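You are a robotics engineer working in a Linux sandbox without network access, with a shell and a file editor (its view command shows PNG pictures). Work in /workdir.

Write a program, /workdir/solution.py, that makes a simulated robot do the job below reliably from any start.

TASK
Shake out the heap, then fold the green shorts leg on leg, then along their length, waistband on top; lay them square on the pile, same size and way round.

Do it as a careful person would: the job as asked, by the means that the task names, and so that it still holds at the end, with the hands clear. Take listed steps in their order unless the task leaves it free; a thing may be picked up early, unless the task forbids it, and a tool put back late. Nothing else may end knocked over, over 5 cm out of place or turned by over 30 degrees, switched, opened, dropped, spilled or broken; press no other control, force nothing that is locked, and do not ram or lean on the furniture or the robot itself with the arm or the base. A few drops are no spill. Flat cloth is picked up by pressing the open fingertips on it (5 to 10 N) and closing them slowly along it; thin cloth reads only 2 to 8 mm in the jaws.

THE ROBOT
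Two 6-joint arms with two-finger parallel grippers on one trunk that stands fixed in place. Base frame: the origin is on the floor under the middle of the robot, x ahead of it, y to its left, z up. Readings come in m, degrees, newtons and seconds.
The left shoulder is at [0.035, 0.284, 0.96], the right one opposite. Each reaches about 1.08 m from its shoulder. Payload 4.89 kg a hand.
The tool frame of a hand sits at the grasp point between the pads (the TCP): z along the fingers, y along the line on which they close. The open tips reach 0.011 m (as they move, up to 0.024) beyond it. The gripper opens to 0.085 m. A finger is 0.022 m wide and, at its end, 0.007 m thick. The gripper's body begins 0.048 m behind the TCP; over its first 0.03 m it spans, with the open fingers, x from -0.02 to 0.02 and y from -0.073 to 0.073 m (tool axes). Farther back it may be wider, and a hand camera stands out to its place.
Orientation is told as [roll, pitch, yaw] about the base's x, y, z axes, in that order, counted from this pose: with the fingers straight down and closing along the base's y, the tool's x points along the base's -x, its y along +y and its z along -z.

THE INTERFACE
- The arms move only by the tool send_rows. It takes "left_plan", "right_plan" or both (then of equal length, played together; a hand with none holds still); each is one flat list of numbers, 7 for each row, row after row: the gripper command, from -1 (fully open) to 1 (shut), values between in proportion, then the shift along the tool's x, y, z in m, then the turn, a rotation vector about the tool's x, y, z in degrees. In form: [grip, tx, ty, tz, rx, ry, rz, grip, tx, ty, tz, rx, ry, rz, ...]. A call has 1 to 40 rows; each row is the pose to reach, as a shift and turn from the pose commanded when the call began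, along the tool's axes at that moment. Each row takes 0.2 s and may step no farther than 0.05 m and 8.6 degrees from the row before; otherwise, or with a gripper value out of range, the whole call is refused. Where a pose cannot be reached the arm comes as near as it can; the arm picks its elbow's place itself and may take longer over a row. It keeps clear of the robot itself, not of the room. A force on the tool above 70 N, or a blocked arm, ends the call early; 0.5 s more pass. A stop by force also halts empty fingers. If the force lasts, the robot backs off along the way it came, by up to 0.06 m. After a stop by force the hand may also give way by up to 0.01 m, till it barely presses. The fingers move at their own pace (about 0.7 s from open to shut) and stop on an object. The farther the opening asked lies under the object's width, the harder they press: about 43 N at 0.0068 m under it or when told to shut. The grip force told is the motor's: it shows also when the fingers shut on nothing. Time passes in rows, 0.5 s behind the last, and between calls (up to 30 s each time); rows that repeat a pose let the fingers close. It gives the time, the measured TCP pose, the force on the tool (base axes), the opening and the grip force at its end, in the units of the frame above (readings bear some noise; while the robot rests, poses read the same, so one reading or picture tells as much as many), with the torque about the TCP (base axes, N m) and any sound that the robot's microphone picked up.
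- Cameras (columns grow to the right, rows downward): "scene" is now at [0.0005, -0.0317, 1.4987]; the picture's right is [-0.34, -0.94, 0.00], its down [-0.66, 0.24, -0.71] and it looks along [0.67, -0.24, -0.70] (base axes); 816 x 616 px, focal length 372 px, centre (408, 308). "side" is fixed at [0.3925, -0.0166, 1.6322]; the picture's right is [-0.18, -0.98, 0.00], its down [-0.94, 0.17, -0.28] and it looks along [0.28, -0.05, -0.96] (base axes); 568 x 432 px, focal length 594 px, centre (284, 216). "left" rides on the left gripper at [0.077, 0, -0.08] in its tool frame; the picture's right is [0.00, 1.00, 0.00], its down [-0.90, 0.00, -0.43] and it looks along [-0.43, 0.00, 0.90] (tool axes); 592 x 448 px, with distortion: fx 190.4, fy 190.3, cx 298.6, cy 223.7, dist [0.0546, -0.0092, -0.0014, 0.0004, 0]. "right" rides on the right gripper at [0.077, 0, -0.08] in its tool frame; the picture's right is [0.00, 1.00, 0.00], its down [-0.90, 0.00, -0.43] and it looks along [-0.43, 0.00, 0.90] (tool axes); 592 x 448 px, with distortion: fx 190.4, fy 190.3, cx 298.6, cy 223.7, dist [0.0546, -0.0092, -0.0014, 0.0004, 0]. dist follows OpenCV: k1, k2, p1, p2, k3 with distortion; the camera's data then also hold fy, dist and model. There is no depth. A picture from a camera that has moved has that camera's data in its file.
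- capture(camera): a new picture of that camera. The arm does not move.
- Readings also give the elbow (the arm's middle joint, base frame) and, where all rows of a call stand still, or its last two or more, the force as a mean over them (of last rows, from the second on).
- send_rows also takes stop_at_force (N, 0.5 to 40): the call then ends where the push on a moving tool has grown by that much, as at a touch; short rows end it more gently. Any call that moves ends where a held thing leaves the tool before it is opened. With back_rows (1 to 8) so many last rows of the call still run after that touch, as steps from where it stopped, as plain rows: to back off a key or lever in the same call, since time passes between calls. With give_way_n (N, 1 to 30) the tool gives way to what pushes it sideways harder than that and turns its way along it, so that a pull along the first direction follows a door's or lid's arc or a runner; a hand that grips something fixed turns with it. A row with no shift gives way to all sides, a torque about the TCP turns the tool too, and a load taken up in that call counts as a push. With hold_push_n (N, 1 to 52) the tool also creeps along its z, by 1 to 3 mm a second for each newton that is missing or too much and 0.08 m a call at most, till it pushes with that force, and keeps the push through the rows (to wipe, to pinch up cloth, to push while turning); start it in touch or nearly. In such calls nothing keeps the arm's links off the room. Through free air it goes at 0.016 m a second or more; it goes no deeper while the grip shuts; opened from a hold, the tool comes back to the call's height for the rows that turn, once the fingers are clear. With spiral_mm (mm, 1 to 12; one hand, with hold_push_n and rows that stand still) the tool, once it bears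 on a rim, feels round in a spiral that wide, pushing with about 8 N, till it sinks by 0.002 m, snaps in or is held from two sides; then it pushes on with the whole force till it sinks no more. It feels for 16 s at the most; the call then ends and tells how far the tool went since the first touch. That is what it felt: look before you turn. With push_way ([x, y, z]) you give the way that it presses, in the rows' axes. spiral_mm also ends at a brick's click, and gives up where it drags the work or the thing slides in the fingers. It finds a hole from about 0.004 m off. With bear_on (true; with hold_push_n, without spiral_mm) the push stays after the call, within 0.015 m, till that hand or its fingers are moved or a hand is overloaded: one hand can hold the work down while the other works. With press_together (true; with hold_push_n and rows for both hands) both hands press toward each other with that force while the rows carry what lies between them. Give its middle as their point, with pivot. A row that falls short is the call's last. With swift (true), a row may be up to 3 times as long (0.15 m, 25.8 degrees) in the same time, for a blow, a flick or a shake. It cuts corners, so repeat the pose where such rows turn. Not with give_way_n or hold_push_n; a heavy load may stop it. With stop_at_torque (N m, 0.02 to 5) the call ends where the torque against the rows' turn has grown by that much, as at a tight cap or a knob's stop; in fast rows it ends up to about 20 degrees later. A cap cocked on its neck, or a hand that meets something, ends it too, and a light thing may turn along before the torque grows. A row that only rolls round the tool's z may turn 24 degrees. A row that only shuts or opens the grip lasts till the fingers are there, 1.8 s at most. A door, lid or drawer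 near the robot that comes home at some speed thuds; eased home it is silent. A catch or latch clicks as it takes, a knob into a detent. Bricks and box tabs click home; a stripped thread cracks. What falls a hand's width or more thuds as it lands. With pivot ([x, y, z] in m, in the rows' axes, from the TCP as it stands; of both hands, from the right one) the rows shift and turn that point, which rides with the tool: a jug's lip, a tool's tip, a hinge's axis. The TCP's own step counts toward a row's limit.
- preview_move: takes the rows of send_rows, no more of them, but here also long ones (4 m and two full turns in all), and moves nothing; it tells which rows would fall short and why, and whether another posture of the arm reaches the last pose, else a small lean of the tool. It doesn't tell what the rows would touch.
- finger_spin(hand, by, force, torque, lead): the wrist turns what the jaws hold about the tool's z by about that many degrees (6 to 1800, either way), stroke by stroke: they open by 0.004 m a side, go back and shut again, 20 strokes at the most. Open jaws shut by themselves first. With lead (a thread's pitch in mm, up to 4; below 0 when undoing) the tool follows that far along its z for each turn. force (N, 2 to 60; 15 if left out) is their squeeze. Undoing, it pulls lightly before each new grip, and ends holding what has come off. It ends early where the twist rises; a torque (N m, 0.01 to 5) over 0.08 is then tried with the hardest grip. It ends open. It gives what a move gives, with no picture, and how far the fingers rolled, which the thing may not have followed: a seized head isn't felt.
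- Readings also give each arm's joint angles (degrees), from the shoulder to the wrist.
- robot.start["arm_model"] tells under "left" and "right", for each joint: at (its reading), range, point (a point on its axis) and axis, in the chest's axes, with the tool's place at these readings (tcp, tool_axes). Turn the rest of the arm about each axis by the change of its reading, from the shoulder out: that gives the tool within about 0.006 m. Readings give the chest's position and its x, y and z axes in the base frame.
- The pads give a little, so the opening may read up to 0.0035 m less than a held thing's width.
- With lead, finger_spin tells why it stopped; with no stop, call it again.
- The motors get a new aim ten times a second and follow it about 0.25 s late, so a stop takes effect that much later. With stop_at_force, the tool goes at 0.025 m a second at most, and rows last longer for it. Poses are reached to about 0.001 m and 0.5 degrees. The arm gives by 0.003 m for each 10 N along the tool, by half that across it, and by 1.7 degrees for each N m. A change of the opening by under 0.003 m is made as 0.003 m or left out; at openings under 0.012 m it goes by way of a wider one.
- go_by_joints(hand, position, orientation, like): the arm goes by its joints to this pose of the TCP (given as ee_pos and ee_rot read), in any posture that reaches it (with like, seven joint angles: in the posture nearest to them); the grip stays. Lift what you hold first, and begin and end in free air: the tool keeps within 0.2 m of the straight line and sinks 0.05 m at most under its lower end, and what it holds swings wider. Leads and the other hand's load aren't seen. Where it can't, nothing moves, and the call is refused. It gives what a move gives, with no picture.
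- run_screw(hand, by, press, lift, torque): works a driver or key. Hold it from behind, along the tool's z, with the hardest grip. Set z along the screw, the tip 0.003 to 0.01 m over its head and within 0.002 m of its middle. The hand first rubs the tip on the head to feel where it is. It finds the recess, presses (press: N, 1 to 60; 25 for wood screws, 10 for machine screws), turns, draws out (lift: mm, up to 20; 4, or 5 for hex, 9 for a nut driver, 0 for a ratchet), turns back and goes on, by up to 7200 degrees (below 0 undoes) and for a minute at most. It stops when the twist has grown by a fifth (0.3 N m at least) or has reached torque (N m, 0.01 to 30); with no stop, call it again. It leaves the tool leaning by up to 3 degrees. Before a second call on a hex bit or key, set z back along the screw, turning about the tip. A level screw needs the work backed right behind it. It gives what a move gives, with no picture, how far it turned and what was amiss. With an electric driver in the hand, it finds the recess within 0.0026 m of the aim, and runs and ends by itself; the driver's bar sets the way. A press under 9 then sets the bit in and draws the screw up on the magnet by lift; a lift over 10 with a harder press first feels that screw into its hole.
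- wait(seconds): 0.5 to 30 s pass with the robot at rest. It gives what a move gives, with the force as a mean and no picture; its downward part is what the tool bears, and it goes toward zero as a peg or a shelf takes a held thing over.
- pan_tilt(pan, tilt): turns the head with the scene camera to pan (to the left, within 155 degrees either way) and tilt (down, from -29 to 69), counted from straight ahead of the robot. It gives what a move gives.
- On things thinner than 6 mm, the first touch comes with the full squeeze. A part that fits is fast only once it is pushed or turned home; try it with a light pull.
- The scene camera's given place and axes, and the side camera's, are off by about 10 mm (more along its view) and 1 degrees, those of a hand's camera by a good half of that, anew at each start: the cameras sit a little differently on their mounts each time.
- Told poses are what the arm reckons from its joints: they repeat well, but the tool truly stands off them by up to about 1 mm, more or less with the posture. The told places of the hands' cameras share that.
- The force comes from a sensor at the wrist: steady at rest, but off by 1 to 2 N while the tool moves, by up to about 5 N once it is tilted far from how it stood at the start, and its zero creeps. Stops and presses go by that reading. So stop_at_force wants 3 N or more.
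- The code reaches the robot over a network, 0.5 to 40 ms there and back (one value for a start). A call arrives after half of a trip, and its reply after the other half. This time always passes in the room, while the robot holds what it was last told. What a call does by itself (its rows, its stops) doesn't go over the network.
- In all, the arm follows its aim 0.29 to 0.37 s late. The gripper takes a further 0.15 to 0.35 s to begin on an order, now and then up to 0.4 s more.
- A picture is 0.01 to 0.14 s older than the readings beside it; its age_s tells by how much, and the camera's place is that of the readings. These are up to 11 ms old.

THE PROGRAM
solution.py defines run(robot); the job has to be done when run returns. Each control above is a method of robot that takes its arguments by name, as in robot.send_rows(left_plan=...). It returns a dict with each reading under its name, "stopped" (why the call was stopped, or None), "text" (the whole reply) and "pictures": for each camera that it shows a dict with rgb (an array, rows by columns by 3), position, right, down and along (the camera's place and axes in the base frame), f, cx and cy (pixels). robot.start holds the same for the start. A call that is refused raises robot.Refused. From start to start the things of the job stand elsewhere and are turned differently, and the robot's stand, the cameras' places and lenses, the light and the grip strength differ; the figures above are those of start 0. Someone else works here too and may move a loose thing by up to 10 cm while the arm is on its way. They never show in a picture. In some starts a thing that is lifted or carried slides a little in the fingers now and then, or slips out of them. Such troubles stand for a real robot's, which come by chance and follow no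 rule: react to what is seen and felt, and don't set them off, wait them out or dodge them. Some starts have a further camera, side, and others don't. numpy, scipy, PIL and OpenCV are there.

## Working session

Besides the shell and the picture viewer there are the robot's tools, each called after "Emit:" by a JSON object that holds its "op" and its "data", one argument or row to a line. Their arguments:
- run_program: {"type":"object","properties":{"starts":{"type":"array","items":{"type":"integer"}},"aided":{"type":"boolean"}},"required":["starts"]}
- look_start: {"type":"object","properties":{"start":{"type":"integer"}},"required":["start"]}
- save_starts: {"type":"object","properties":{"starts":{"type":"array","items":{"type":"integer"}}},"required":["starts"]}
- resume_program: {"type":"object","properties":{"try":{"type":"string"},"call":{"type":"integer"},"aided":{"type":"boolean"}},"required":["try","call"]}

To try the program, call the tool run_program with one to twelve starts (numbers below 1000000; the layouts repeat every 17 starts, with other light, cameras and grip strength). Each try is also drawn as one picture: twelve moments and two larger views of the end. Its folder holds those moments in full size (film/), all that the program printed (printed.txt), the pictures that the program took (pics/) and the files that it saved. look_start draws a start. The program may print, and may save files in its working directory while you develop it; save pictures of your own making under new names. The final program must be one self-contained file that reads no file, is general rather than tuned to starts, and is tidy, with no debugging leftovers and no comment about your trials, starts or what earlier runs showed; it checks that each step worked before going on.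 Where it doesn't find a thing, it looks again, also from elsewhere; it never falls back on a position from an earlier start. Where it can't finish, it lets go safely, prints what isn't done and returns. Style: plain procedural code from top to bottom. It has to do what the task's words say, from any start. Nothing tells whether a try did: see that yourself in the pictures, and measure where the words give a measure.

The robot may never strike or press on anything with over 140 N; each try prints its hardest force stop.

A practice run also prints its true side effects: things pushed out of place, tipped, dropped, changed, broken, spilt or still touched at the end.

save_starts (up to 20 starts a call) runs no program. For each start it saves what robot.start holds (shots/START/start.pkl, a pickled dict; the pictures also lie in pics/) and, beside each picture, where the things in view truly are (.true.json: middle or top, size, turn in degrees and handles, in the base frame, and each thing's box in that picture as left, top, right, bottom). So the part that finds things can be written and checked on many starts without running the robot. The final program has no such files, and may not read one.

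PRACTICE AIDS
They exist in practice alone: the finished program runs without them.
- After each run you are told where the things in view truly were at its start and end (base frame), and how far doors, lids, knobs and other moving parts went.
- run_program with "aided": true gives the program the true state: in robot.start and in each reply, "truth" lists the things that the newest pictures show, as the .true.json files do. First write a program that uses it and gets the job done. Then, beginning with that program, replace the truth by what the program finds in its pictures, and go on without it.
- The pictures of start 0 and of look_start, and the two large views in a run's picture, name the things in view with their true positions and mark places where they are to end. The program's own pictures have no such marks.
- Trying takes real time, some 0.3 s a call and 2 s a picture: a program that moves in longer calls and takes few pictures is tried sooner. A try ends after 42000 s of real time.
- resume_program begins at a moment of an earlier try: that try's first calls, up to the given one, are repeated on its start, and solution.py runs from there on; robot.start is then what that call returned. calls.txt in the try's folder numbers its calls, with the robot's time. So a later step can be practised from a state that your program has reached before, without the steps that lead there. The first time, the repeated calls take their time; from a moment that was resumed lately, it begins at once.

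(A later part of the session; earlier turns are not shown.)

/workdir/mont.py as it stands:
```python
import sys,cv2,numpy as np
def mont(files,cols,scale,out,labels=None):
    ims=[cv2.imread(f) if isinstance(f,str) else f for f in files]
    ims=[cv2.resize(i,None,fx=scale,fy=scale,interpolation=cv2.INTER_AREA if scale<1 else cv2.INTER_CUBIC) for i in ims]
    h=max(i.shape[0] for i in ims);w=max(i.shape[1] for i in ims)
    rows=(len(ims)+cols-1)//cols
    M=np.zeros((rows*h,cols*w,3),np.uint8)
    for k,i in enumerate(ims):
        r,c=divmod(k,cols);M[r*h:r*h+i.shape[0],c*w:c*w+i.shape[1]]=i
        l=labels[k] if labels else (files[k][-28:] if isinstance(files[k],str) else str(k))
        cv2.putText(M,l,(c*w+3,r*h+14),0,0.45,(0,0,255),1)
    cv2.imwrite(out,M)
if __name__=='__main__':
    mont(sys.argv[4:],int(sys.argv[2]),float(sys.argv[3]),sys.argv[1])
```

```bash
cd /workdir; cat src/b_survey.py; cat src/z_dev.py
```

```text
# ---------------------------------------------------------------- the table, the pile and the heap

def cloth_level(pictures):
    """The height at which the green things of different pictures fall on each other."""
    xy = grid([0.7, 0.15], 0.8, 0.01)
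    levels = np.arange(0.5, 1.0, 0.01)
    scores = []
    for z in levels:
        green = [sample(p, "green", xy, z) * sample(p, "free", xy, z) for p in pictures]
        free = [sample(p, "free", xy, z) for p in pictures]
        pairs = [(i, k) for i in range(len(pictures)) for k in range(i)]
        both = sum((green[i] * green[k]).sum() for i, k in pairs)
        either = sum((np.maximum(green[i], green[k]) * free[i] * free[k]).sum() for i, k in pairs)
        scores.append(both / (either + 50))
    return levels[np.argmax(scores)]


def find_things(pictures, z):
    """The frame of the pile and the middle of the heap; None for what is not seen."""
    things = [ring for p in pictures for ring in outlines(p, [0.7, 0.15], z, 0.9, 0.004) if 0.02 < area(ring) < 0.2]
    fits = [match(ring, PACK, range(0, 360, 45)) for ring in things]
    if not fits or min(error for _, error in fits) > 0.012:
        return None, None
    pile = min(fits, key=lambda fit: fit[1])[0]
    middle = to_base(pile, PACK.mean(0))
    others = np.array([ring.mean(0) for ring in things if np.linalg.norm(ring.mean(0) - middle) > 0.22])
    if not len(others):
        return pile, None
    votes = np.linalg.norm(others[:, None] - others, axis=2) < 0.12
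    return pile, others[votes[np.argmax(votes.sum(1))]].mean(0)


def pile_distance(xy):
    """How far places lie outside the pile and the board under it."""
    beyond = np.abs(to_frame(S["pile"], xy) - MIDDLE) - BOARD
    return np.linalg.norm(np.maximum(beyond, 0), axis=-1) + np.minimum(beyond.max(-1), 0)


def find_edges(pictures, heap):
    """The table's edges, as (outward normal, offset): the first long sharp lines around the heap and the pile."""
    step, bins = 0.005, 150
    middle = (2 * heap + to_base(S["pile"], PACK.mean(0))) / 3
    xy = grid(middle, bins * step, step)
    maps = []
    for p in pictures:
        bare = (sample(p, "free", xy, S["table"]) > 0.99) & (sample(p, "green", xy, S["table"]) < 0.01)
        bare = cv2.erode((bare & (pile_distance(xy) > 0)).astype(np.uint8), np.ones((9, 9), np.uint8)) > 0
        fine, coarse, tint = (np.stack(np.gradient(cv2.GaussianBlur(sample(p, layer, xy, S["table"]), (0, 0), blur)), -1)[bare]
                              for layer, blur in (("light", 0.7), ("light", 3.5), ("warmth", 1.0)))
        fine *= (np.linalg.norm(fine, axis=-1) > 1.7 * np.linalg.norm(coarse, axis=-1))[:, None]
        maps.append(((fine / 0.025, tint / 0.06), xy[bare] - middle))

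    def lines(angle):
        """By picture and distance: along what share of a line the brightness or the colour jumps."""
        shares = []
        for slopes, place in maps:
            across = place @ way(angle)
            near = (np.abs(place @ way(angle + 90)) < 0.35) & (across > 0) & (across < bins * step)
            index = (across[near] / step).astype(int)
            count = np.bincount(index, minlength=bins)
            jumps = [np.clip(slope[near] @ way(angle), -1, 1) for slope in slopes]
            total = np.max([np.abs(np.bincount(index, jump, minlength=bins)) for jump in jumps], 0)
            shares.append(np.where(count > 40, total / np.maximum(count, 70), np.nan))
        return np.array(shares)

    angles = np.arange(0, 90, 1.0)
    angle = angles[np.argmax([sum(np.nansum(lines(a + k) ** 2) for k in (0, 90, 180, 270)) for a in angles])]
    edges = []
    for outward in angle + np.arange(0, 360, 90):
        shares = lines(outward)
        spread = cv2.dilate(np.nan_to_num(shares), np.ones((1, 7)))
        votes = (spread.max(0) + spread.sum(0) / np.maximum(np.isfinite(shares).sum(0), 2)) / 2
        offsets = middle @ way(outward) + (np.arange(bins) + 0.5) * step
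        inside = max(heap @ way(outward) + 0.12, (to_base(S["pile"], PACK) @ way(outward)).max())
        strong = np.nonzero((votes > 0.57) & (offsets > inside))[0]
        if len(strong):
            edges.append((way(outward), offsets[strong[0]] + 3 * step))
    return edges


def edge_distance(xy):
    """How far places lie inside the table's edges."""
    return np.min([offset - xy @ normal for normal, offset in S["edges"]] + [np.ones(xy.shape[:-1])], 0)


def wall_distance(xy):
    """How far places lie before the table's far edge, where a wall may stand."""
    return np.min([offset - xy @ normal for normal, offset in S["edges"] if normal[0] > 0.5 and offset > 0.6]
                  + [np.ones(xy.shape[:-1])], 0)


def free_distance(xy):
    return np.minimum(edge_distance(xy), pile_distance(xy))


def best_place(spots, hands, angles, liked=0.0):
    """The frame that best keeps spots (u, v, margin) on free table and points (hand, u, v, reach) within reach.

    Returns it with a measure of how badly it does so.
    """
    x, y, angle = (a.ravel() for a in np.meshgrid(np.arange(0.3, 1.1, 0.01), np.arange(-0.6, 0.7, 0.01), angles))
    origin, along, left = np.c_[x, y], way(angle).T, way(angle + 90).T
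    spots = np.vstack([spots, np.mean(spots, 0) + [0, 0, 0.07]])
    lacks = [margin - free_distance(origin + u * along + v * left) for u, v, margin in spots]
    for h, u, v, reach in hands:
        place = origin + u * along + v * left
        distance = np.linalg.norm(place - BASE[h], axis=1)
        lacks += [2 * (distance - reach), 0.38 - distance, 2 * (0.1 - wall_distance(place))]
    cost = np.exp(np.array(lacks) / 0.025).sum(0) + 0.5 * ((angle - liked) / 30) ** 2
    return np.r_[origin[cost.argmin()], angle[cost.argmin()]], cost.min()


def touch_table(xy, level):
    """Feels the height of the table at a bare spot."""
    h = nearer_hand(xy)
    S["table"] = level
    go({h: reachable(h, xy, 0.07, 0), OTHER[h]: parked(OTHER[h])}, opening={h: OPEN})
    if not go(shifted([h], [0, 0, -0.17]), stop_at_force=4):
        raise Trouble("no table is felt")
    go({h: pose_of(h)}, {h: pose_of(h)}, {h: pose_of(h)}, hold_push_n=4)
    pose = pose_of(h)
    S["table"] = pose[2] + axes(pose)[2, 2] * tip_length(OPEN) + 0.001
    log("touched %.4f" % S["table"])  #dev
    go({h: moved(h, pose, [0, 0, 0.2])})


def nearer_hand(xy):
    return min(HANDS, key=lambda h: np.linalg.norm(xy - BASE[h]))


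def look(xy, distance, yaw=0.0, h=None):
    """A picture from above; the other hand steps aside unless it holds cloth."""
    h = h or nearer_hand(xy)
    poses = []
    for lean in range(0, 50, 5):
        pose = np.r_[0, 0, 0, wrap(yaw, bearing(h, xy), 180), lean * way(bearing(h, xy))]
        pose[:3] = np.r_[xy, S["table"]] - axes(pose) @ [0.077 - 0.05 * distance, 0, distance - 0.08]
        poses.append(pose)
    pose = max(poses, key=lambda pose: min(posture(h, pose)[0], 0))
    go(with_other({h: pose}), opening={h: OPEN})
    return take(h)


def look_at_pile(yaw=None):
    """Finds the pile anew from above, and returns that picture."""
    for distance in (0.45, 0.6):
        middle = to_base(S["pile"], MIDDLE)
        picture = look(middle, distance, S["pile"][2] if yaw is None else yaw, "left")
        rings = outlines(picture, middle, S["table"] + PILE_HEIGHT)
        fits = [match(ring, PACK, S["pile"][2] + np.array([-25, 0, 25])) for ring in rings
                if np.linalg.norm(ring.mean(0) - middle) < 0.2]
        if fits: log("pile %s %.4f" % (fits[0][0].round(3), fits[0][1]))  #dev
        if fits and min(error for _, error in fits) < 0.015:
            S["pile"] = min(fits, key=lambda fit: fit[1])[0]
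            break
    return picture


def true_left_camera():
    """Sees the pile from two sides, which tells how the left hand's camera sits on its mount."""
    terms, middles = [], []
    for turn in (75, -75):
        look_at_pile(bearing("left", to_base(S["pile"], MIDDLE)) + turn)
        R = axes(pose_of("left"))
        terms.append(np.c_[np.eye(2), np.outer(R[:2, 2] / R[2, 2], R[2, :2]) - R[:2, :2]])
        middles.append(to_base(S["pile"], MIDDLE))
    middle, shift = np.linalg.solve(np.vstack(terms), np.concatenate(middles)).reshape(2, 2)
    log("camera shift %s" % shift.round(4))  #dev
    if np.linalg.norm(shift) < 0.025:
        S["camera shift"] = shift
        S["pile"][:2] += middle - middles[1]


def survey():
    """Finds the table, the pile and the heap."""
    for x, y, z, pan in ((0.6, 0.07, 1.25, 0), (0.65, 0.3, 1.3, 25), (0.65, -0.2, 1.3, -25)):
        go({h: np.r_[x, y + 0.28 * SIDE[h], z, 0, -5, 0] for h in HANDS}, opening={h: OPEN for h in HANDS})
        S["reading"] = S["robot"].pan_tilt(pan=pan, tilt=40)
        pictures = [take(camera) for camera in ("left", "right", "scene")]
        level = cloth_level(pictures)
        S["pile"], heap = find_things(pictures, level)
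        if heap is not None:
            break
    else:
        raise Trouble("the heap and the pile are not both seen")
    S["table"], S["work"], S["shorts"] = level - 0.02, heap, heap
    xy = grid(heap, 0.5, 0.02).reshape(-1, 2)
    S["edges"] = find_edges(pictures, heap)
    room = np.minimum(free_distance(xy), np.linalg.norm(xy - heap, axis=1) - 0.15)
    reach = np.min([np.linalg.norm(xy - BASE[h], axis=1) for h in HANDS], 0)
    touch_table(xy[np.argmax(np.minimum(room, 0.09) - np.maximum(np.abs(reach - 0.68) - 0.2, 0) - 0.01 * reach)], level)
    true_left_camera()
    S["edges"] = find_edges(pictures, heap)
    log("survey level %.2f pile %s edges %s work %s" % (level, S["pile"].round(3), [(round(heading(n)), round(float(o), 2)) for n, o in S["edges"]], S["work"]))  #dev


# ---------------------------------------------------------------- the pile

def push_pile(shift):
    """Pushes the board at one edge with shut fingers, on a line through its middle; returns the part of the shift made."""
    pile = S["pile"]
    push = to_frame(pile, pile[:2] + shift)
    axis = np.argmax(np.abs(push))
    push[1 - axis] = np.clip(push[1 - axis], -0.45 * abs(push[axis]), 0.45 * abs(push[axis]))
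    shift, facing = to_base(pile, push) - pile[:2], pile[2] + heading(np.eye(2)[axis] * push)
    touch = to_base(pile, MIDDLE - push * (BOARD[axis] + 0.002) / abs(push[axis]))
    h = nearer_hand(touch + shift / 2 + [0, 0.1])
    start, end = (on_tips(h, xy, 0.003, facing, 0, 4 * way(facing), way(facing + 90), 35)
                  for xy in (touch - 0.03 * unit(shift), touch + shift))
    go(with_other({h: moved(h, start, [0, 0, 0.14])}), opening={h: 0})
    go({h: start + [0, 0, 0.02, 0, 0, 0]}, {h: start})
    go({h: end}, step=0.02)
    log("pushed %s" % shift.round(3))  #dev
    back = end - np.r_[0.03 * way(facing), 0, 0, 0, 0]
    go({h: back}, {h: moved(h, back, [0, 0, 0.15])})
    S["pile"] = pile + np.r_[shift, 0]
    return shift


def slide_pile(offset, within):
    """Slides the pile till it stands by this offset from its own place."""
    look_at_pile()
    for _ in range(4):
        if np.linalg.norm(offset - S["offset"]) < within:
            return
        before = to_base(S["pile"], MIDDLE)
        push_pile(offset - S["offset"])
        look_at_pile()
        S["offset"] = S["offset"] + to_base(S["pile"], MIDDLE) - before
    raise Trouble("the pile does not slide")


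def make_room():
    """Picks the frame in which the shorts are to lie flat, and slides the pile aside if it is in their way."""
    spots = [(u, side * v, margin) for u, v, margin in ((0, 0.2, 0.02), (-RISE, 0.28, -0.01), (-0.44, 0.28, -0.03)) for side in (1, -1)]
    hands = [("left", 0, 0.17, 0.99), ("right", 0, -0.17, 1.03), ("left", 0, -0.19, 1.06),
             ("right", -0.44, 0.27, 1.04), ("right", -0.46, -0.28, 1.0)]
    home, places = S["pile"], []
    for distance in (0, 0.05, 0.1, 0.15, 0.2):
        offset = distance * way(home[2] + 90)
        S["pile"] = home + np.r_[offset, 0]
        frame, cost = best_place(spots, hands, np.arange(-30, 26, 5), 7)
        if not distance or np.linalg.norm(to_base(S["pile"], [MIDDLE[0], 0.06]) - BASE["left"]) < 0.98:
            places.append((cost + (distance > 0) + 4 * distance, frame, offset))
    log("places %s" % [(round(float(c), 1), f.round(2).tolist()) for c, f, _ in places])  #dev
    _, S["flat"], S["aside"] = min(places, key=lambda place: place[0])
    S["pile"], S["work"] = home, to_base(S["flat"], [-0.2, 0])
    S["reading"] = S["robot"].pan_tilt(pan=float(heading(S["work"])), tilt=36)


#dev-begin
LAYOUTS = [(0.713, -0.07), (0.767, 0.003), (0.792, -0.047), (0.692, -0.054), (0.499, -0.086), (0.671, -0.013), (0.702, 0.03), (0.694, 0.039), (0.709, -0.038), (0.68, -0.016), (0.449, -0.303), (0.51, -0.073), (0.569, -0.062), (0.573, 0.204), (0.802, 0.126), (0.523, 0.044), (0.781, 0.09)]
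VARIANTS = {0: "t", 1: "ngy", 2: "tvy", 3: "trg", 4: "tn", 5: "vg", 7: "tgy", 10: "tvr", 12: "ry", 13: "tvn", 14: "tng", 16: "g"}


class Cap(Exception): pass


def truth(name="hiking"):
    for t in S["reading"].get("truth") or []:
        if name in t["name"]:
            S["truth", name] = t
            break
    return S.get(("truth", name))


def dev_begin():
    S["t0"], S["n"], S["log"], S["rounds"], S["variant"] = time.time(), 0, open("log.txt", "w"), 3, "t"
    S["span"], S["spreads"], S["cap"] = 0.57, 4, 195
    if truth():
        k = int(np.argmin(np.linalg.norm(np.array(LAYOUTS) - truth()["centre"][:2], axis=1)))
        S["variant"] = VARIANTS.get(k, "t")
        log("layout %d variant %s" % (k, S["variant"]))


def log(tag):
    r = S["reading"]
    S["tag"] = re.sub(r"\W+", "", tag.split()[0])
    print("[%s] real %.0f t %.1f" % (tag, time.time() - S["t0"], r["time"]), *["| %s %s f %s w %.4f" % (h[0], pose_of(h).round(3).tolist(), r[h + "_force"], width(h)) for h in HANDS], file=S["log"], flush=True)
    if r["time"] > S.get("cap", 275) and tag.startswith(("spread", "shaken")): raise Cap()
    t = truth()
    if t:
        print("    H", t["own_corners"][:2], "W", t["own_corners"][2:], "neck", t["neck"], "open", t["lies_open"], "top", t["top_z"], "corners", t["corners"], file=S["log"], flush=True)


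def keep(picture, camera):
    S["n"] += 1
    with open("snap_%02d_%s_%s.pkl" % (S["n"], camera, S.get("tag")), "wb") as f:
        pickle.dump({**picture, "truth": truth(), "S": {k: S.get(k) for k in ("table", "pile", "edges", "wood", "flat", "shorts", "work", "offset", "camera shift")}, "reading": {k: v for k, v in S["reading"].items() if k not in ("pictures", "truth")}}, f)
    print("    snap", S["n"], camera, file=S["log"], flush=True)


def dev_waist(edge, best):
    t = truth()
    if edge is None:
        log("no waist")
    elif t:
        W = np.array(t["own_corners"])[2:, :2]
        log("waist %.2f error %s" % (best, np.linalg.norm(edge[[0, -1], None] - W, axis=2).min(1).round(3)))


def dev_corners(corners):
    t = truth()
    if t:
        W = np.array(t["own_corners"])[2:, :2]
        log("corners %s" % [(c - W[np.argmin(np.linalg.norm(W - c, axis=1))]).round(3).tolist() for c in corners.values()])
#dev-end
```

```bash
cd /workdir; cat src/c_fold.py
```

```text
# ---------------------------------------------------------------- handling cloth

def pinch_pose(h, xy, closing, yaw_near, opening, lean=(0, 0), height=0.002):
    """Both open fingertips on the cloth at xy, to close along the given angle."""
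    wanted = wrap(closing - 90, yaw_near, 180)
    for yaw in np.linspace(wanted, wrap(bearing(h, xy), wanted, 180), 5):
        pose = on_tips(h, xy, height, yaw, opening, lean, way(yaw), 42)
        if np.linalg.norm(tips(pose, opening)[:2] - xy) < 0.012:
            return pose
    raise Trouble("the cloth is out of the %s hand's reach" % h)


def pinch(poses, opening, force=7, hover=0.1):
    """Presses the open fingertips on the cloth and closes them slowly; wider again where they catch nothing."""
    go(with_other({h: moved(h, pose, [0, 0, hover]) for h, pose in poses.items()}), opening={h: opening for h in poses})
    empty = list(poses)
    for gap in (opening, opening + 0.012, min(opening + 0.024, OPEN)):
        go({h: poses[h] + [0, 0, 0.015, 0, 0, 0] for h in empty}, {h: poses[h] for h in empty}, opening={h: gap for h in empty})
        log("at")  #dev
        play({h: [(pose_of(h), row) for row in (gap, gap, gap, gap / 2, 0)] for h in empty}, hold_push_n=force)
        log("pinched")  #dev
        empty = [h for h in poses if width(h) < 0.0008]
        if not empty:
            S["holding"] |= set(poses)
            return
        go(shifted(empty, [0, 0, 0.02]), opening={h: gap for h in empty})
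    release({h: [0, 0, 0.02] for h in poses})
    raise Trouble("the fingers catch no cloth")


def release(back, opening=0.035, apart=0.0):
    """Opens and draws the hands out of the cloth, by hand along the given shift, then upward."""
    set_jaws(list(back), opening)
    out = {h: moved(h, pose_of(h), shift) for h, shift in back.items()}
    go(out, {h: moved(h, pose, [0, apart * SIDE[h], 0.12]) for h, pose in out.items()})
    log("released")  #dev


def shake(hands, depth, times):
    low, high = shifted(hands, [0, 0, -depth]), shifted(hands, [0, 0, 0])
    play({h: [(pose[h], 0) for pose in (low, low, high, high) * times] for h in hands}, swift=True)
    log("shaken")  #dev


def between_hands():
    return tips(pose_of("left")) - tips(pose_of("right"))


def stretch(longest):
    """Parts the hands till the cloth between them is just taut; returns that distance."""
    line = between_hands()

    def pull():
        return np.subtract(S["reading"]["right_force"], S["reading"]["left_force"]) @ unit(line) / 2

    slack, more = min(pull(), 2.0), longest - np.linalg.norm(line)
    if more > 0.004:
        go({h: moved(h, pose_of(h), SIDE[h] * more / 2 * unit(line)) for h in HANDS}, stop_at_force=3.5)
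    log("stretched %.3f %.1f" % (np.linalg.norm(between_hands()), pull() - slack))  #dev
    return np.linalg.norm(between_hands()) - 0.0012 * max(pull() - slack, 0)


def pair(frame, u, span, height, yaws, lean=0):
    """Both hands side by side across a frame, as near to u as they reach; they point inward when they are close."""
    inward = np.clip((0.29 - span) / 0.007, 0, 22)
    for back in np.arange(0, 0.3, 0.02) * np.sign(to_base(frame, [u, 0])[0] - 0.6):
        spots = {h: to_base(frame, [u - back, SIDE[h] * span / 2]) for h in HANDS}
        poses = {h: on_tips(h, spots[h], height, np.clip(frame[2] + yaws[h], *bearing(h, spots[h]) + np.array([-135, 135])), 0,
                            lean * way(frame[2]) + inward * way(frame[2] - 90 * SIDE[h])) for h in HANDS}
        if all(np.linalg.norm(tips(poses[h])[:2] - spots[h]) < 0.002 for h in HANDS):
            break
    return poses


def mirrored(yaw):
    return {h: yaw * SIDE[h] for h in HANDS}


def held_frame():
    """The frame between the two hands, with the left one on its left, and their distance."""
    line = between_hands()[:2]
    return np.r_[tips(pose_of("left"))[:2] - line / 2, wrap(heading(line) - 90)], np.linalg.norm(line)


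def carry(frame, u, height, yaws):
    """The stations that take the cloth in both hands up to a place, without changing their distance."""
    start, span = held_frame()
    end = np.r_[to_base(frame, [u, 0]), frame[2]]
    low = {h: tips(pose_of(h))[2] - S["table"] for h in HANDS}
    turns = {h: pose_of(h)[3] - start[2] for h in HANDS}
    stations = []
    for share in (0.25, 0.5, 0.75, 1):
        turned = {h: turns[h] + share * (yaws[h] - turns[h]) for h in HANDS}
        poses = {h: pair(start + share * (end - start), 0, span, low[h] + share ** 0.7 * (height - low[h]), turned)[h] for h in HANDS}
        stations.append(poses)
    return stations


def let_go():
    """Puts down whatever is still held, over the free table, and clears the hands."""
    if len(S["holding"]) == 2:
        set_jaws(["right"], 0.05)
    idle = [h for h in HANDS if h not in S["holding"]]
    set_jaws(idle, 0.05)
    go({h: reachable(h, pose_of(h)[:2] + [0, 0.05 * SIDE[h]], max(pose_of(h)[2] - S["table"], 0.2), pose_of(h)[3]) for h in idle},
       {h: parked(h) for h in idle})
    for h in list(S["holding"]):
        yaw = pose_of(h)[3]
        go({h: reachable(h, S["work"] - [0, 0.1 * SIDE[h]], max(pose_of(h)[2] - S["table"], 0.4), yaw)},
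           {h: reachable(h, S["work"] + [0, 0.12 * SIDE[h]], 0.12, yaw)})
        release({h: [0, 0, 0.05]}, OPEN)
        S["shorts"] = S["work"]


# ---------------------------------------------------------------- shaking out

def shorts_in(picture, xy, half=0.55, step=0.0025):
    """The outline of the shorts in a picture, or None."""
    rings = [ring for ring in outlines(without_pile(picture), xy, S["table"] + 0.006, half, step)
             if edge_distance(ring.mean(0)) > -0.03]
    return rings[0] if rings else None


def see_shorts(distance, yaw=0.0, h=None):
    """The outline of the shorts on the table."""
    for xy in (S["shorts"], S["work"], S["work"] + [-0.15, -0.15], S["work"] + [0.1, 0.3]):
        for _ in range(2):
            ring = shorts_in(look(xy, distance, yaw, h), xy)
            if ring is None or area(ring) < 0.015:
                break
            S["shorts"] = (ring.max(0) + ring.min(0)) / 2
            if np.linalg.norm(S["shorts"] - xy) < 0.09:
                return ring
            xy = S["shorts"]
        else:
            return ring
    raise Trouble("the shorts are not seen")


def take_tip(ring, score, h=None, ahead=None, yaw=None):
    """Pinches the tip of an outline that has the best score among those that lie free and within reach."""
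    reach = np.min([np.linalg.norm(ring - BASE[hand], axis=1) for hand in ([h] if h else HANDS)], 0)
    score = score - 3 * np.maximum(0.01 - free_distance(ring), 0) - 3 * np.maximum(reach - (1.0 if h else 0.9), 0)
    index = np.argmax(score - 3 * np.maximum(0.08 - wall_distance(ring), 0))
    tip = ring[index]
    inward = unit(ring[np.arange(index - 14, index + 15) % len(ring)].mean(0) - tip)
    h = h or nearer_hand(tip)
    across = heading(inward) if ahead is None else ahead + np.clip(wrap(heading(inward) - ahead), -35, 35)
    S["tips"].append(tip)
    pinch({h: pinch_pose(h, tip + 0.028 * inward, across + 90, bearing(h, tip) if yaw is None else yaw, 0.05, height=0.003)}, 0.05)
    return h


def hanging_length(h):
    """About how far the cloth hangs down from a hand, as the head sees it."""
    picture = without_pile(take("scene"))
    hand = pose_of(h)[:3]
    ahead = unit(hand[:2] - picture["position"][:2])
    side, drop = np.meshgrid(np.arange(-0.2, 0.2, 0.005), np.arange(0, 0.8, 0.005))
    plane = np.concatenate([hand[:2] + side[..., None] * [-ahead[1], ahead[0]], hand[2] - drop[..., None]], -1)
    pixels = project(picture, plane).astype(np.float32)
    mask = (cv2.remap(picture["green"], pixels[..., 0], pixels[..., 1], cv2.INTER_LINEAR) > 0.5).astype(np.uint8)
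    count, labels = cv2.connectedComponents(cv2.morphologyEx(mask, cv2.MORPH_CLOSE, np.ones((7, 3), np.uint8)))
    sizes = np.bincount(labels[drop < 0.4], minlength=count + 1)[1:]
    if sizes.max() < 60:
        raise Trouble("no cloth is seen hanging from the %s hand" % h)
    return float(np.clip(drop[labels == 1 + np.argmax(sizes)].max(), 0.3, 0.68))


def take_lowest_point(h, twist):
    """Shakes the shorts from one hand, trails their lowest point on the table and takes it with the other."""
    other, away = OTHER[h], 90 * SIDE[h]
    frame = best_place([(-0.1, 0, 0.03), (0.03, 0.1, 0.03), (0.03, -0.1, 0.03), (0.3, 0, 0)],
                       [(other, -0.05, 0, 0.9), (h, -0.03, 0, 0.88), (h, 0.35, 0, 0.9)], away + np.arange(-30, 31, 15), away)[0]
    yaw, top = twist * SIDE[h], to_base(frame, [-0.03, 0])
    go({h: reachable(h, (pose_of(h)[:2] + top) / 2, 0.35, (pose_of(h)[3] + yaw) / 2), other: parked(other)},
       {h: reachable(h, top, 0.78, yaw)}, opening={other: OPEN})
    shake([h], 0.1, 2)
    length = hanging_length(h)
    log("hang %.3f" % length)  #dev
    yaw_other, u = (frame[2], 0.04) if twist < 0 else (frame[2] + 180 * SIDE[other], -0.1)
    go({h: reachable(h, top, length, yaw)},
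       {h: reachable(h, to_base(frame, [0.34, 0]), max(length - 0.25, 0.1), yaw, -20 * way(frame[2])),
        other: reachable(other, to_base(frame, [u, 0]), 0.27, yaw_other)})
    for _ in range(3):
        ring = shorts_in(take(other), to_base(frame, [0.1, 0]), 0.35)
        height = pose_of(h)[2] - S["table"]
        if ring is not None and (height < 0.13 or to_frame(frame, ring)[:, 0].min() < to_frame(frame, pose_of(h)[:2])[0] - 0.2):
            return take_tip(ring, -to_frame(frame, ring)[:, 0], other, frame[2], yaw_other)
        go({h: moved(h, pose_of(h), np.r_[0.07 * way(frame[2]), -min(0.12, height - 0.08)])})
    raise Trouble("the trailing end is not seen")


def spread(yaws):
    """Shakes the shorts between the hands and lays them down, their lowest part far away; returns where that lies."""
    frame = S["flat"]
    go(*carry(frame, -0.25, 0.58, yaws))
    span = stretch(S["span"])
    shake(HANDS, 0.08, 1)
    take("scene")  #dev
    go(pair(frame, -0.02, span, 0.44, yaws, 20), pair(frame, -0.34, span, 0.2, yaws, 15), pair(frame, -0.45, span - 0.02, 0.1, yaws, 15))
    log("spread")  #dev
    ring = shorts_in(take("scene"), S["work"])
    if ring is None:
        return np.array([-0.1, 0])
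    uv = to_frame(frame, ring)
    excess = np.clip(uv[:, 0].max() + 0.01, 0, 0.15)
    if excess > 0.02:
        go(pair(frame, -0.45, span - 0.02, 0.12 + 1.2 * excess, yaws, 15))
    return uv[uv[:, 0] > uv[:, 0].max() - 0.1].mean(0) - [excess, 0]


def find_waist(picture, ring):
    """The waistband's edge from its left corner to its right one, or None.

    It is straight, has its seam as a thin dark line beside it and the body of the shorts behind it.
    """
    ahead, behind = np.roll(ring, -6, 0) - ring, ring - np.roll(ring, 6, 0)
    bend = wrap(heading(ahead.T) - heading(behind.T))
    inward = way(heading((ahead + behind).T) + 90).T
    depths = BAND + np.arange(-0.018, 0.0221, 0.002)
    light = sample(picture, "light", ring[:, None] + inward[:, None] * depths[:, None], S["table"] + 0.005)
    light = sum(np.roll(light, k, 0) for k in range(-2, 3)) / 5
    dip = (np.minimum(light[:, :-6], light[:, 6:]) - light[:, 3:-3]).max(1)
    seam = np.clip((dip - 0.005) / 0.012, 0, 1)
    corners = np.nonzero((bend > 35) & (bend >= np.max([np.roll(bend, k) for k in range(-5, 6)], 0)))[0]
    best, waist = 0.75, None
    for first in corners:
        for last in corners:
            index = np.arange(first, last + 1 + len(ring) * (last < first))[::-1] % len(ring)
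            edge = ring[index]
            chord, frame = np.linalg.norm(edge[0] - edge[-1]), waist_frame(edge)
            if not 0.31 < chord < 0.42 or len(index) > chord / 0.004 * 1.2 or abs(wrap(frame[2] - S["flat"][2])) > 60:
                continue
            crook = np.abs(to_frame(frame, edge)[:, 0]).max()
            body = to_base(frame, np.stack(np.meshgrid(-np.arange(0.03, 0.12, 0.01), np.linspace(-0.45, 0.45, 20) * chord), -1))
            filled = sample(picture, "green", body, S["table"] + 0.005).mean()
            score = seam[index[6:-6]].mean() - 2 * abs(chord - 0.375) - 25 * max(crook - 0.042, 0) - 3 * (1 - filled)
            log("edge %.2f seam %.2f chord %.3f crook %.3f filled %.2f" % (score, seam[index[6:-6]].mean(), chord, crook, filled))  #dev
            if score > best:
                best, waist = score, edge
    dev_waist(waist, best)  #dev
    return waist


def waist_frame(edge):
    """The frame between the corners of the waistband; u runs away from the legs."""
    return np.r_[(edge[0] + edge[-1]) / 2, heading(edge[0] - edge[-1]) - 90]


def corner(ring, angle):
    """The index of the point of an outline that lies farthest along an angle."""
    return np.argmax(ring @ way(angle))


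def open_up():
    """Shakes out the heap and changes the hold from corner to corner until the waistband lies open; returns its frame.

    Held by both hems, the shorts lay their waistband down. Held otherwise, they lay down a hem, which is taken next.
    """
    ring = see_shorts(0.6)
    log("see heap")  #dev
    tried = sum(np.linalg.norm(ring - tip, axis=1) < 0.04 for tip in S["tips"])
    h = take_tip(ring, np.linalg.norm(ring - ring.mean(0), axis=1) - 0.2 * tried)
    h = take_lowest_point(h, -50)
    set_jaws([OTHER[h]], OPEN)
    twist = 70 if "t" in S["variant"] else -55  #dev
    take_lowest_point(h, twist)
    frame, yaws, h = S["flat"], mirrored(twist), None
    for _ in range(S["spreads"]):
        low = spread(yaws)
        h = OTHER[h] if h else "left" if low[1] > 0 else "right"
        release({h: np.r_[0.03 * way(frame[2] + 90 * SIDE[h]), 0.04]}, OPEN)
        xy = to_base(frame, [low[0] - 0.03, low[1] / 2])
        picture = look(xy, 0.36, frame[2], h)
        ring = shorts_in(picture, xy, 0.4, 0.002)
        log("see spread")  #dev
        if ring is None:
            raise Trouble("the spread shorts are not seen")
        edge = find_waist(picture, ring)
        if edge is not None:
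            release({OTHER[h]: [0, 0, 0.04]}, OPEN)
            return waist_frame(edge)
        take_tip(ring, to_frame(frame, ring)[:, 0], h, frame[2] + 180, frame[2])
        yaws = {h: 0, OTHER[h]: np.clip(yaws[OTHER[h]] - 180 * SIDE[OTHER[h]], -135, 135)}
        if "t" not in S["variant"]: yaws = mirrored(-30)  #dev
    raise Trouble("the waistband does not show")


def waist_corners(ring, angle):
    return {h: ring[corner(ring, angle + 45 * SIDE[h])] for h in HANDS}


def lay_flat(corners):
    """Takes the waistband by both corners, shakes the shorts and lays them out, the legs toward the robot."""
    frame, yaws = S["flat"], mirrored(-45)
    angle = heading(corners["left"] - corners["right"]) - 90
    inward = {h: angle - 130 * SIDE[h] for h in HANDS}
    pinch({h: pinch_pose(h, corners[h] + 0.03 * way(inward[h]), inward[h], angle + yaws[h], 0.044) for h in HANDS}, 0.044)
    yaws = mirrored(-40)
    go(*carry(frame, -0.4, 0.6, yaws))
    span = stretch(2 * WAIST - 0.04)
    shake(HANDS, 0.12, 2)
    take("scene")  #dev
    go(*[pair(frame, u, span, height, yaws, lean) for u, height, lean in
         ((-0.52, 0.46, 0), (-0.26, 0.23, -10), (-0.07, 0.06, -10), (-0.025, 0.02, 0), (-0.025, 0.004, 0))])
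    release({h: [0, 0, 0.03] for h in HANDS}, 0.055)


def crossings(points, axis, value):
    """Where an outline crosses the line on which one coordinate has this value: the other one, sorted."""
    side = points[:, axis] > value
    found = np.sort(points[side != np.roll(side, 1), 1 - axis])
    if not len(found):
        raise Trouble("the shorts do not lie as expected")
    return found


def shake_out():
    """Leaves the shorts spread flat, and returns their outline."""
    frame = open_up()
    xy = to_base(frame, [-0.05, 0])
    ring = shorts_in(look(xy, 0.42, frame[2], "left"), xy, 0.4, 0.002)
    if ring is None:
        raise Trouble("the waistband is not seen")
    for least in (0.2, 0.195, 0.185):
        corners = waist_corners(ring, frame[2])
        dev_corners(corners)  #dev
        if not 0.29 < np.linalg.norm(corners["left"] - corners["right"]) < 0.43:
            break
        lay_flat(corners)
        frame = S["flat"]
        S["shorts"] = to_base(frame, [-LENGTH / 2, 0])
        ring = see_shorts(0.5, frame[2], "left")
        log("see flat %.3f" % area(ring))  #dev
        if area(ring) > least:
            return ring
    raise Trouble("the shorts do not lie flat")


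# ---------------------------------------------------------------- folding

def turning_over(poses, ends, yaws, leans):
    """The stations of an arc from the pinching poses to the given places, turns and leans."""
    stations = []
    for share, rise in ((0.1, 0.25), (0.3, 0.65), (0.5, 0.85), (0.7, 0.65), (0.9, 0.25), (1, 0.08), (1, 0)):
        station = {}
        for h, pose in poses.items():
            line = ends[h] - tips(pose)[:2]
            station[h] = on_tips(h, ends[h] - (1 - share) * line, 0.01 + rise * np.linalg.norm(line) / 2, pose[3] + share * (yaws[h] - pose[3]),
                                 0.026 * share, pose[4:] + share ** 2 * (leans[h] - pose[4:]), most=50)
        stations.append(station)
    return stations


def fold_leg_on_leg(ring):
    """Turns the left half over onto the right one, by its corners at the waistband and at the hem."""
    angle, opening = S["flat"][2], 0.042
    waist = waist_corners(ring, angle)
    dev_corners(waist)  #dev
    hem = corner(ring, angle + 135)
    while edge_distance(ring[hem]) < 0.005 and np.linalg.norm(ring[hem] - waist["left"]) > 0.36:
        hem -= 1
    length = np.linalg.norm(ring[hem] - waist["left"])
    other_hem = waist["right"] + length * unit(ring[corner(ring, angle - 135)] - waist["right"])
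    slant = 0 if "v" in S["variant"] else 40  #dev
    starts = {"left": to_base(np.r_[waist["left"], angle], [-0.018, -0.022]), "right": to_base(np.r_[ring[hem], angle], [0.03, -0.016])}
    ends = {"left": to_base(np.r_[waist["right"], angle], [-0.026, 0.033]), "right": to_base(np.r_[other_hem, angle], [0.03, 0.03])}
    yaws = {"left": angle - slant, "right": angle + 90}
    end_yaws = {"left": angle + slant, "right": angle + (0 if "y" in S["variant"] else 90)}  #dev
    out = {"left": way(angle - 90 + slant), "right": way(angle - 90)}
    end_leans = {h: (-30 if "r" in S["variant"] else 15) * out[h] for h in HANDS}  #dev
    plans = []
    for leans in ((10, 15), (20, 20), (20, 30), (25, 37)):
        poses = {h: pinch_pose(h, starts[h], yaws[h] - 90, yaws[h], opening, lean * way(yaws[h])) for h, lean in zip(HANDS, leans)}
        stations = turning_over(poses, ends, end_yaws, end_leans)
        plans.append((min(0.035, *map(arm_gap, [poses] + stations)), poses, stations))
    _, poses, stations = max(plans, key=lambda plan: plan[0])
    log("fold plan %s" % [round(float(plan[0]), 3) for plan in plans])  #dev
    pinch(poses, opening, hover=0.05)
    go(*stations, step=0.04)
    take("scene"), take("left"), take("right"), log("folded")  #dev
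    if "n" in S["variant"]: release({h: np.r_[0.01 * out[h], 0.03] for h in HANDS}, 0.05)  #dev
    else:  #dev
        release({h: np.r_[0.055 * out[h], 0] for h in HANDS}, 0.026)


def see_half():
    """The frame of the once folded shorts, at the waistband's end of their fold, and their outline in it."""
    frame = S["flat"]
    S["shorts"] = to_base(frame, [-LENGTH / 2, -0.13])
    ring = see_shorts(0.45, frame[2], "left")
    take("scene")  #dev
    uv = to_frame(frame, ring)
    top = uv[:, 0].max()
    far, near = (crossings(uv, 0, top - u)[-1] for u in (0.07, 0.25))
    frame = np.r_[to_base(frame, [top - 0.07, far]), frame[2] + heading([0.18, far - near])]
    uv = to_frame(frame, ring)
    frame[:2] = to_base(frame, [np.mean([crossings(uv, 1, v)[-1] for v in (-0.04, -0.09, -0.14)]), 0])
    uv = to_frame(frame, ring)
    widths = np.array([np.ptp(crossings(uv, 0, u)) for u in (-0.04, -RISE, -0.38)])
    log("see half %s %s %.3f" % (frame.round(3), widths.round(3), area(ring)))  #dev
    if np.abs(widths - [WAIST + 0.01, HIP, HIP]).max() > 0.06:
        raise Trouble("the legs do not lie on each other")
    return frame, uv


def laying(pile, span):
    """The stations that lay the shorts on the pile from their second fold, the waistband far away."""
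    frame = np.r_[to_base(pile, [0, -0.035 - span / 2]), pile[2]]
    return [pair(frame, u, span, PILE_HEIGHT + height, mirrored(-90), lean) for u, height, lean in
            ((0.275, 0.29, 0), (0.28, 0.245, 10), (0.16, 0.14, 20), (0.06, 0.05, 30), (0.025, 0.012, 30))]


def stacking_offset(ring):
    """The least offset of the pile from its own place at which both hands reach over all of it, clear of an outline."""
    places = []
    for u in np.arange(-0.14, 0.17, 0.02):
        for v in np.arange(-0.36, 0.01, 0.02):
            offset = to_base(S["pile"], [u, v]) - S["pile"][:2]
            pile = S["pile"] + np.r_[offset - S["offset"], 0]
            overhang = -edge_distance(to_base(pile, MIDDLE + BOARD * [[-1, -1], [-1, 1]])).min()
            gap = (np.abs(to_frame(pile, ring) - MIDDLE) - BOARD).max(1).min()
            reach = np.linalg.norm(to_base(pile, [0.28, -0.255]) - BASE["right"])
            if reach < 1.06 and overhang < 0.09:
                places.append((abs(v) + 1.5 * abs(u) + 3 * max(reach - 1.02, 0) + 10 * max(0.02 - gap, 0), offset, pile))
    for _, offset, pile in sorted(places, key=lambda place: place[0]):
        stations = laying(pile, 0.22)
        stations.append({h: pose + np.r_[-0.04 * way(pile[2]), 0.025, 0, 0, 0] for h, pose in stations[-1].items()})
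        if all(arm_gap(poses) > 0.012 for poses in stations) and all(pose[4:] @ way(pile[2]) > 5 for pose in stations[-1].values()):
            log("stacking cost %.2f" % _)  #dev
            return offset
    raise Trouble("the pile is out of reach")


def fold_onto_pile(frame, uv):
    """Lifts the shorts across their crotch, so that waist and legs hang together, and lays them on the pile."""
    sides = crossings(uv, 0, 0.02 - RISE)[[0, -1]] + [0.028, -0.03]
    span, yaws = np.ptp(sides), mirrored(-90)
    line = np.r_[to_base(frame, [-RISE, sides.mean()]), frame[2]]
    opening, force = (0.07, 10) if "g" in S["variant"] else (0.05, 8)  #dev
    poses = pair(line, 0, span, 0.02, yaws)
    pinch({h: pinch_pose(h, tips(poses[h])[:2], line[2], poses[h][3], opening, poses[h][4:], 0.004) for h in HANDS}, opening, force)
    go(pair(line, 0, span, 0.34, yaws), step=0.035)
    span = stretch(span + 0.012)
    take("scene"), take("left"), log("pack up")  #dev
    stations = laying(S["pile"], span)
    go(stations[0], step=0.035)
    take("scene"), log("over pile")  #dev
    go(*stations[1:], step=0.03)
    take("scene"), log("on pile")  #dev
    release({h: np.r_[-0.04 * way(S["pile"][2]), 0.025] for h in HANDS}, 0.045, 0.1)


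def see_stack():
    """How far the shorts stick out over the pile."""
    middle = to_base(S["pile"], MIDDLE)
    rings = outlines(look(middle, 0.45, S["pile"][2], "left"), middle, S["table"] + PILE_HEIGHT + 0.005)
    uv = to_frame(S["pile"], rings[0])
    take("scene"), log("see stacked %s %s" % (uv.min(0).round(3), uv.max(0).round(3)))  #dev


# ---------------------------------------------------------------- the job

def fold_and_stack():
    slide_pile(S["aside"], 0.03)
    fold_leg_on_leg(shake_out())
    slide_pile(stacking_offset(to_base(*see_half())), 0.015)
    fold_onto_pile(*see_half())
    see_stack()
    while np.linalg.norm(S["offset"]) > 0.02:
        S["offset"] = S["offset"] + push_pile(-S["offset"])
    see_stack()
    log("end")  #dev


def run(robot):
    S.update({"robot": robot, "reading": robot.start, "holding": set(), "wood": {}, "tips": [], "table": 0.0,
              "opening": {h: OPEN for h in HANDS}, "camera shift": np.zeros(2), "offset": np.zeros(2)})
    dev_begin()  #dev
    try:
        survey()
        make_room()
        for _ in range(S["rounds"]):
            try:
                fold_and_stack()
                return
            except Trouble as trouble:
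                log("trouble %s" % trouble)  #dev
                if S["reading"]["time"] > 110: raise  #dev
                let_go()
        raise Trouble("too many tries")
    except Trouble as trouble:
        print("Not done:", trouble)
    except Cap: print("cap")  #dev
```

```bash
cd /workdir; ls runs | tail -20; ls runs/* | tail -30; cat tv.py; cat crop.py; cat pl.py; cat build.sh
```

```text
015_start14
015_start15
015_start16
015_start2
015_start3
015_start4
015_start6
015_start7
016_start0
016_start1
016_start10
016_start12
016_start13
016_start14
016_start16
016_start2
016_start3
016_start4
016_start5
016_start7
snap_10_right_hang.pkl
snap_11_scene_shaken.pkl
snap_12_left_hang.pkl
snap_13_scene_shaken.pkl
snap_14_scene_spread.pkl
snap_15_right_released.pkl
snap_16_scene_shaken.pkl
snap_17_scene_spread.pkl
snap_18_left_released.pkl
snap_19_left_released.pkl
snap_20_scene_shaken.pkl
snap_21_left_released.pkl
snap_22_scene_pinched.pkl
snap_23_left_pinched.pkl
snap_24_right_pinched.pkl
snap_25_left_released.pkl
snap_26_scene_released.pkl
snap_27_left_stacking.pkl
snap_28_left_pushed.pkl
snap_29_left_pile.pkl
snap_30_scene_pile.pkl
snap_31_scene_stretched.pkl
snap_32_left_stretched.pkl
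snap_33_scene_pack.pkl
snap_34_scene_over.pkl
snap_35_left_released.pkl
snap_36_scene_released.pkl
snap_37_left_pushed.pkl
snap_38_scene_pushed.pkl
solution.py
import sys,glob,pickle,cv2,numpy as np
sys.path.insert(0,'/workdir')
import solution as so
from mont import mont
# tv.py cols px run start:n,n : rectified top views (pile frame for stacked, else flat frame)
cols,size,run=int(sys.argv[1]),int(sys.argv[2]),sys.argv[3]
ims=[];lab=[]
for a in sys.argv[4:]:
    s,ns=a.split(':')
    for n in ns.split(','):
        pile=n.endswith('p');n=n.rstrip('p')
        f=glob.glob(f'runs/{run}_start{s}/snap_{int(n):02d}_*.pkl')[0]
        p=pickle.load(open(f,'rb'));S=p['S'];so.S.update(S);p=so.analyse(p,f.split('_')[3])
        if pile: fr=S['pile'];c=so.MIDDLE;half=.25;z=S['table']+.05
        else: fr=S['flat'];c=np.array([-.22,0]);half=.36;z=S['table']+.006
        m=np.linspace(half,-half,size)
        xy=so.to_base(fr,np.stack(np.meshgrid(m,m,indexing='ij'),-1)+c)
        im=so.sample(p,'rgb',xy,z)[...,::-1].astype(np.float32)
        g=np.median(im[so.sample(p,'green',xy,z)>.5]) if (so.sample(p,'green',xy,z)>.5).any() else 100
        im=np.clip(im*120/g,0,255).astype(np.uint8).copy()
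        px=lambda uv:((half-(np.array(uv)-c))/(2*half)*(size-1))[...,::-1].round().astype(np.int32)
        if pile: cv2.polylines(im,[px(so.PACK)],True,(0,0,255),1)
        t=p.get('truth')
        if t:
            for k,q in enumerate(t['own_corners']+[t['neck']]): cv2.circle(im,tuple(px(so.to_frame(fr,q[:2])).tolist()),3,[(255,0,0),(255,0,0),(0,255,255),(0,255,255),(255,0,255)][k],-1)
        ims.append(im);lab.append(s+' '+f.split('snap_')[1][:-4])
mont(ims,cols,1,'tmp/a.png',lab)
import sys,glob,pickle,cv2,numpy as np
sys.path.insert(0,'/workdir')
import solution as so
from mont import mont
# crop.py cols px half run start:n,n : scene pictures cropped round the cloth, hand pictures whole
cols,size,half,run=int(sys.argv[1]),int(sys.argv[2]),int(sys.argv[3]),sys.argv[4]
ims=[];lab=[]
for a in sys.argv[5:]:
    s,ns=a.split(':')
    for n in ns.split(','):
        f=glob.glob(f'runs/{run}_start{s}/snap_{int(n):02d}_*.pkl')[0]
        p=pickle.load(open(f,'rb'));im=p['rgb'][...,::-1]
        if 'scene' in f:
            r=p['reading'];c=p['truth']['centre'] if p.get('truth') else (np.array(r['left_ee_pos'])+r['right_ee_pos'])/2
            c=so.project(p,np.array(c[:3]));h=half
        else: c=np.array([296,224]);h=224
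        im=cv2.resize(cv2.getRectSubPix(np.ascontiguousarray(im),(2*h,2*h),(float(c[0]),float(c[1]))),(size,size),interpolation=cv2.INTER_CUBIC)
        ims.append(im);lab.append(s+' '+f.split('snap_')[1][:-4])
mont(ims,cols,1,'tmp/a.png',lab)
import sys,re
# pl.py run starts : one line of events per start
for s in sys.argv[2].split(','):
    out=[];L=open(f'runs/{sys.argv[1]}_start{s}/log.txt').read().split('\n')
    for i,l in enumerate(L):
        m=re.match(r'\[(.*)\] real (\d+) t ([\d.]+).*?w ([\d.-]+).*w ([\d.-]+)',l)
        if m:
            t=m[1];o=re.search(r'open ([\d.]+)',L[i+1])
            if t in('at','shaken','released') or t.startswith(('survey','touched','edge','gaps','stop stopped in row','pile ','camera','places','fold plan','stacking')):continue
            if t=='pinched': t='P(%.0f,%.0f)'%(float(m[4])*1e3,float(m[5])*1e3)
            if t.startswith('close'): t=t[:10]
            if t.startswith('see'): t='\n   %s t%.0f #%s %s'%(t,float(m[3]),n,o[1] if o else '')
            out.append(t.replace('the tool','').replace('  ',' ')[:70]);real=m[2]
        elif l.startswith('    snap'): n=l.split()[1]
    print('==',s,'real',real,'; '.join(out))
cat src/a_core.py src/b_survey.py src/c_fold.py src/z_dev.py > solution.py
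```

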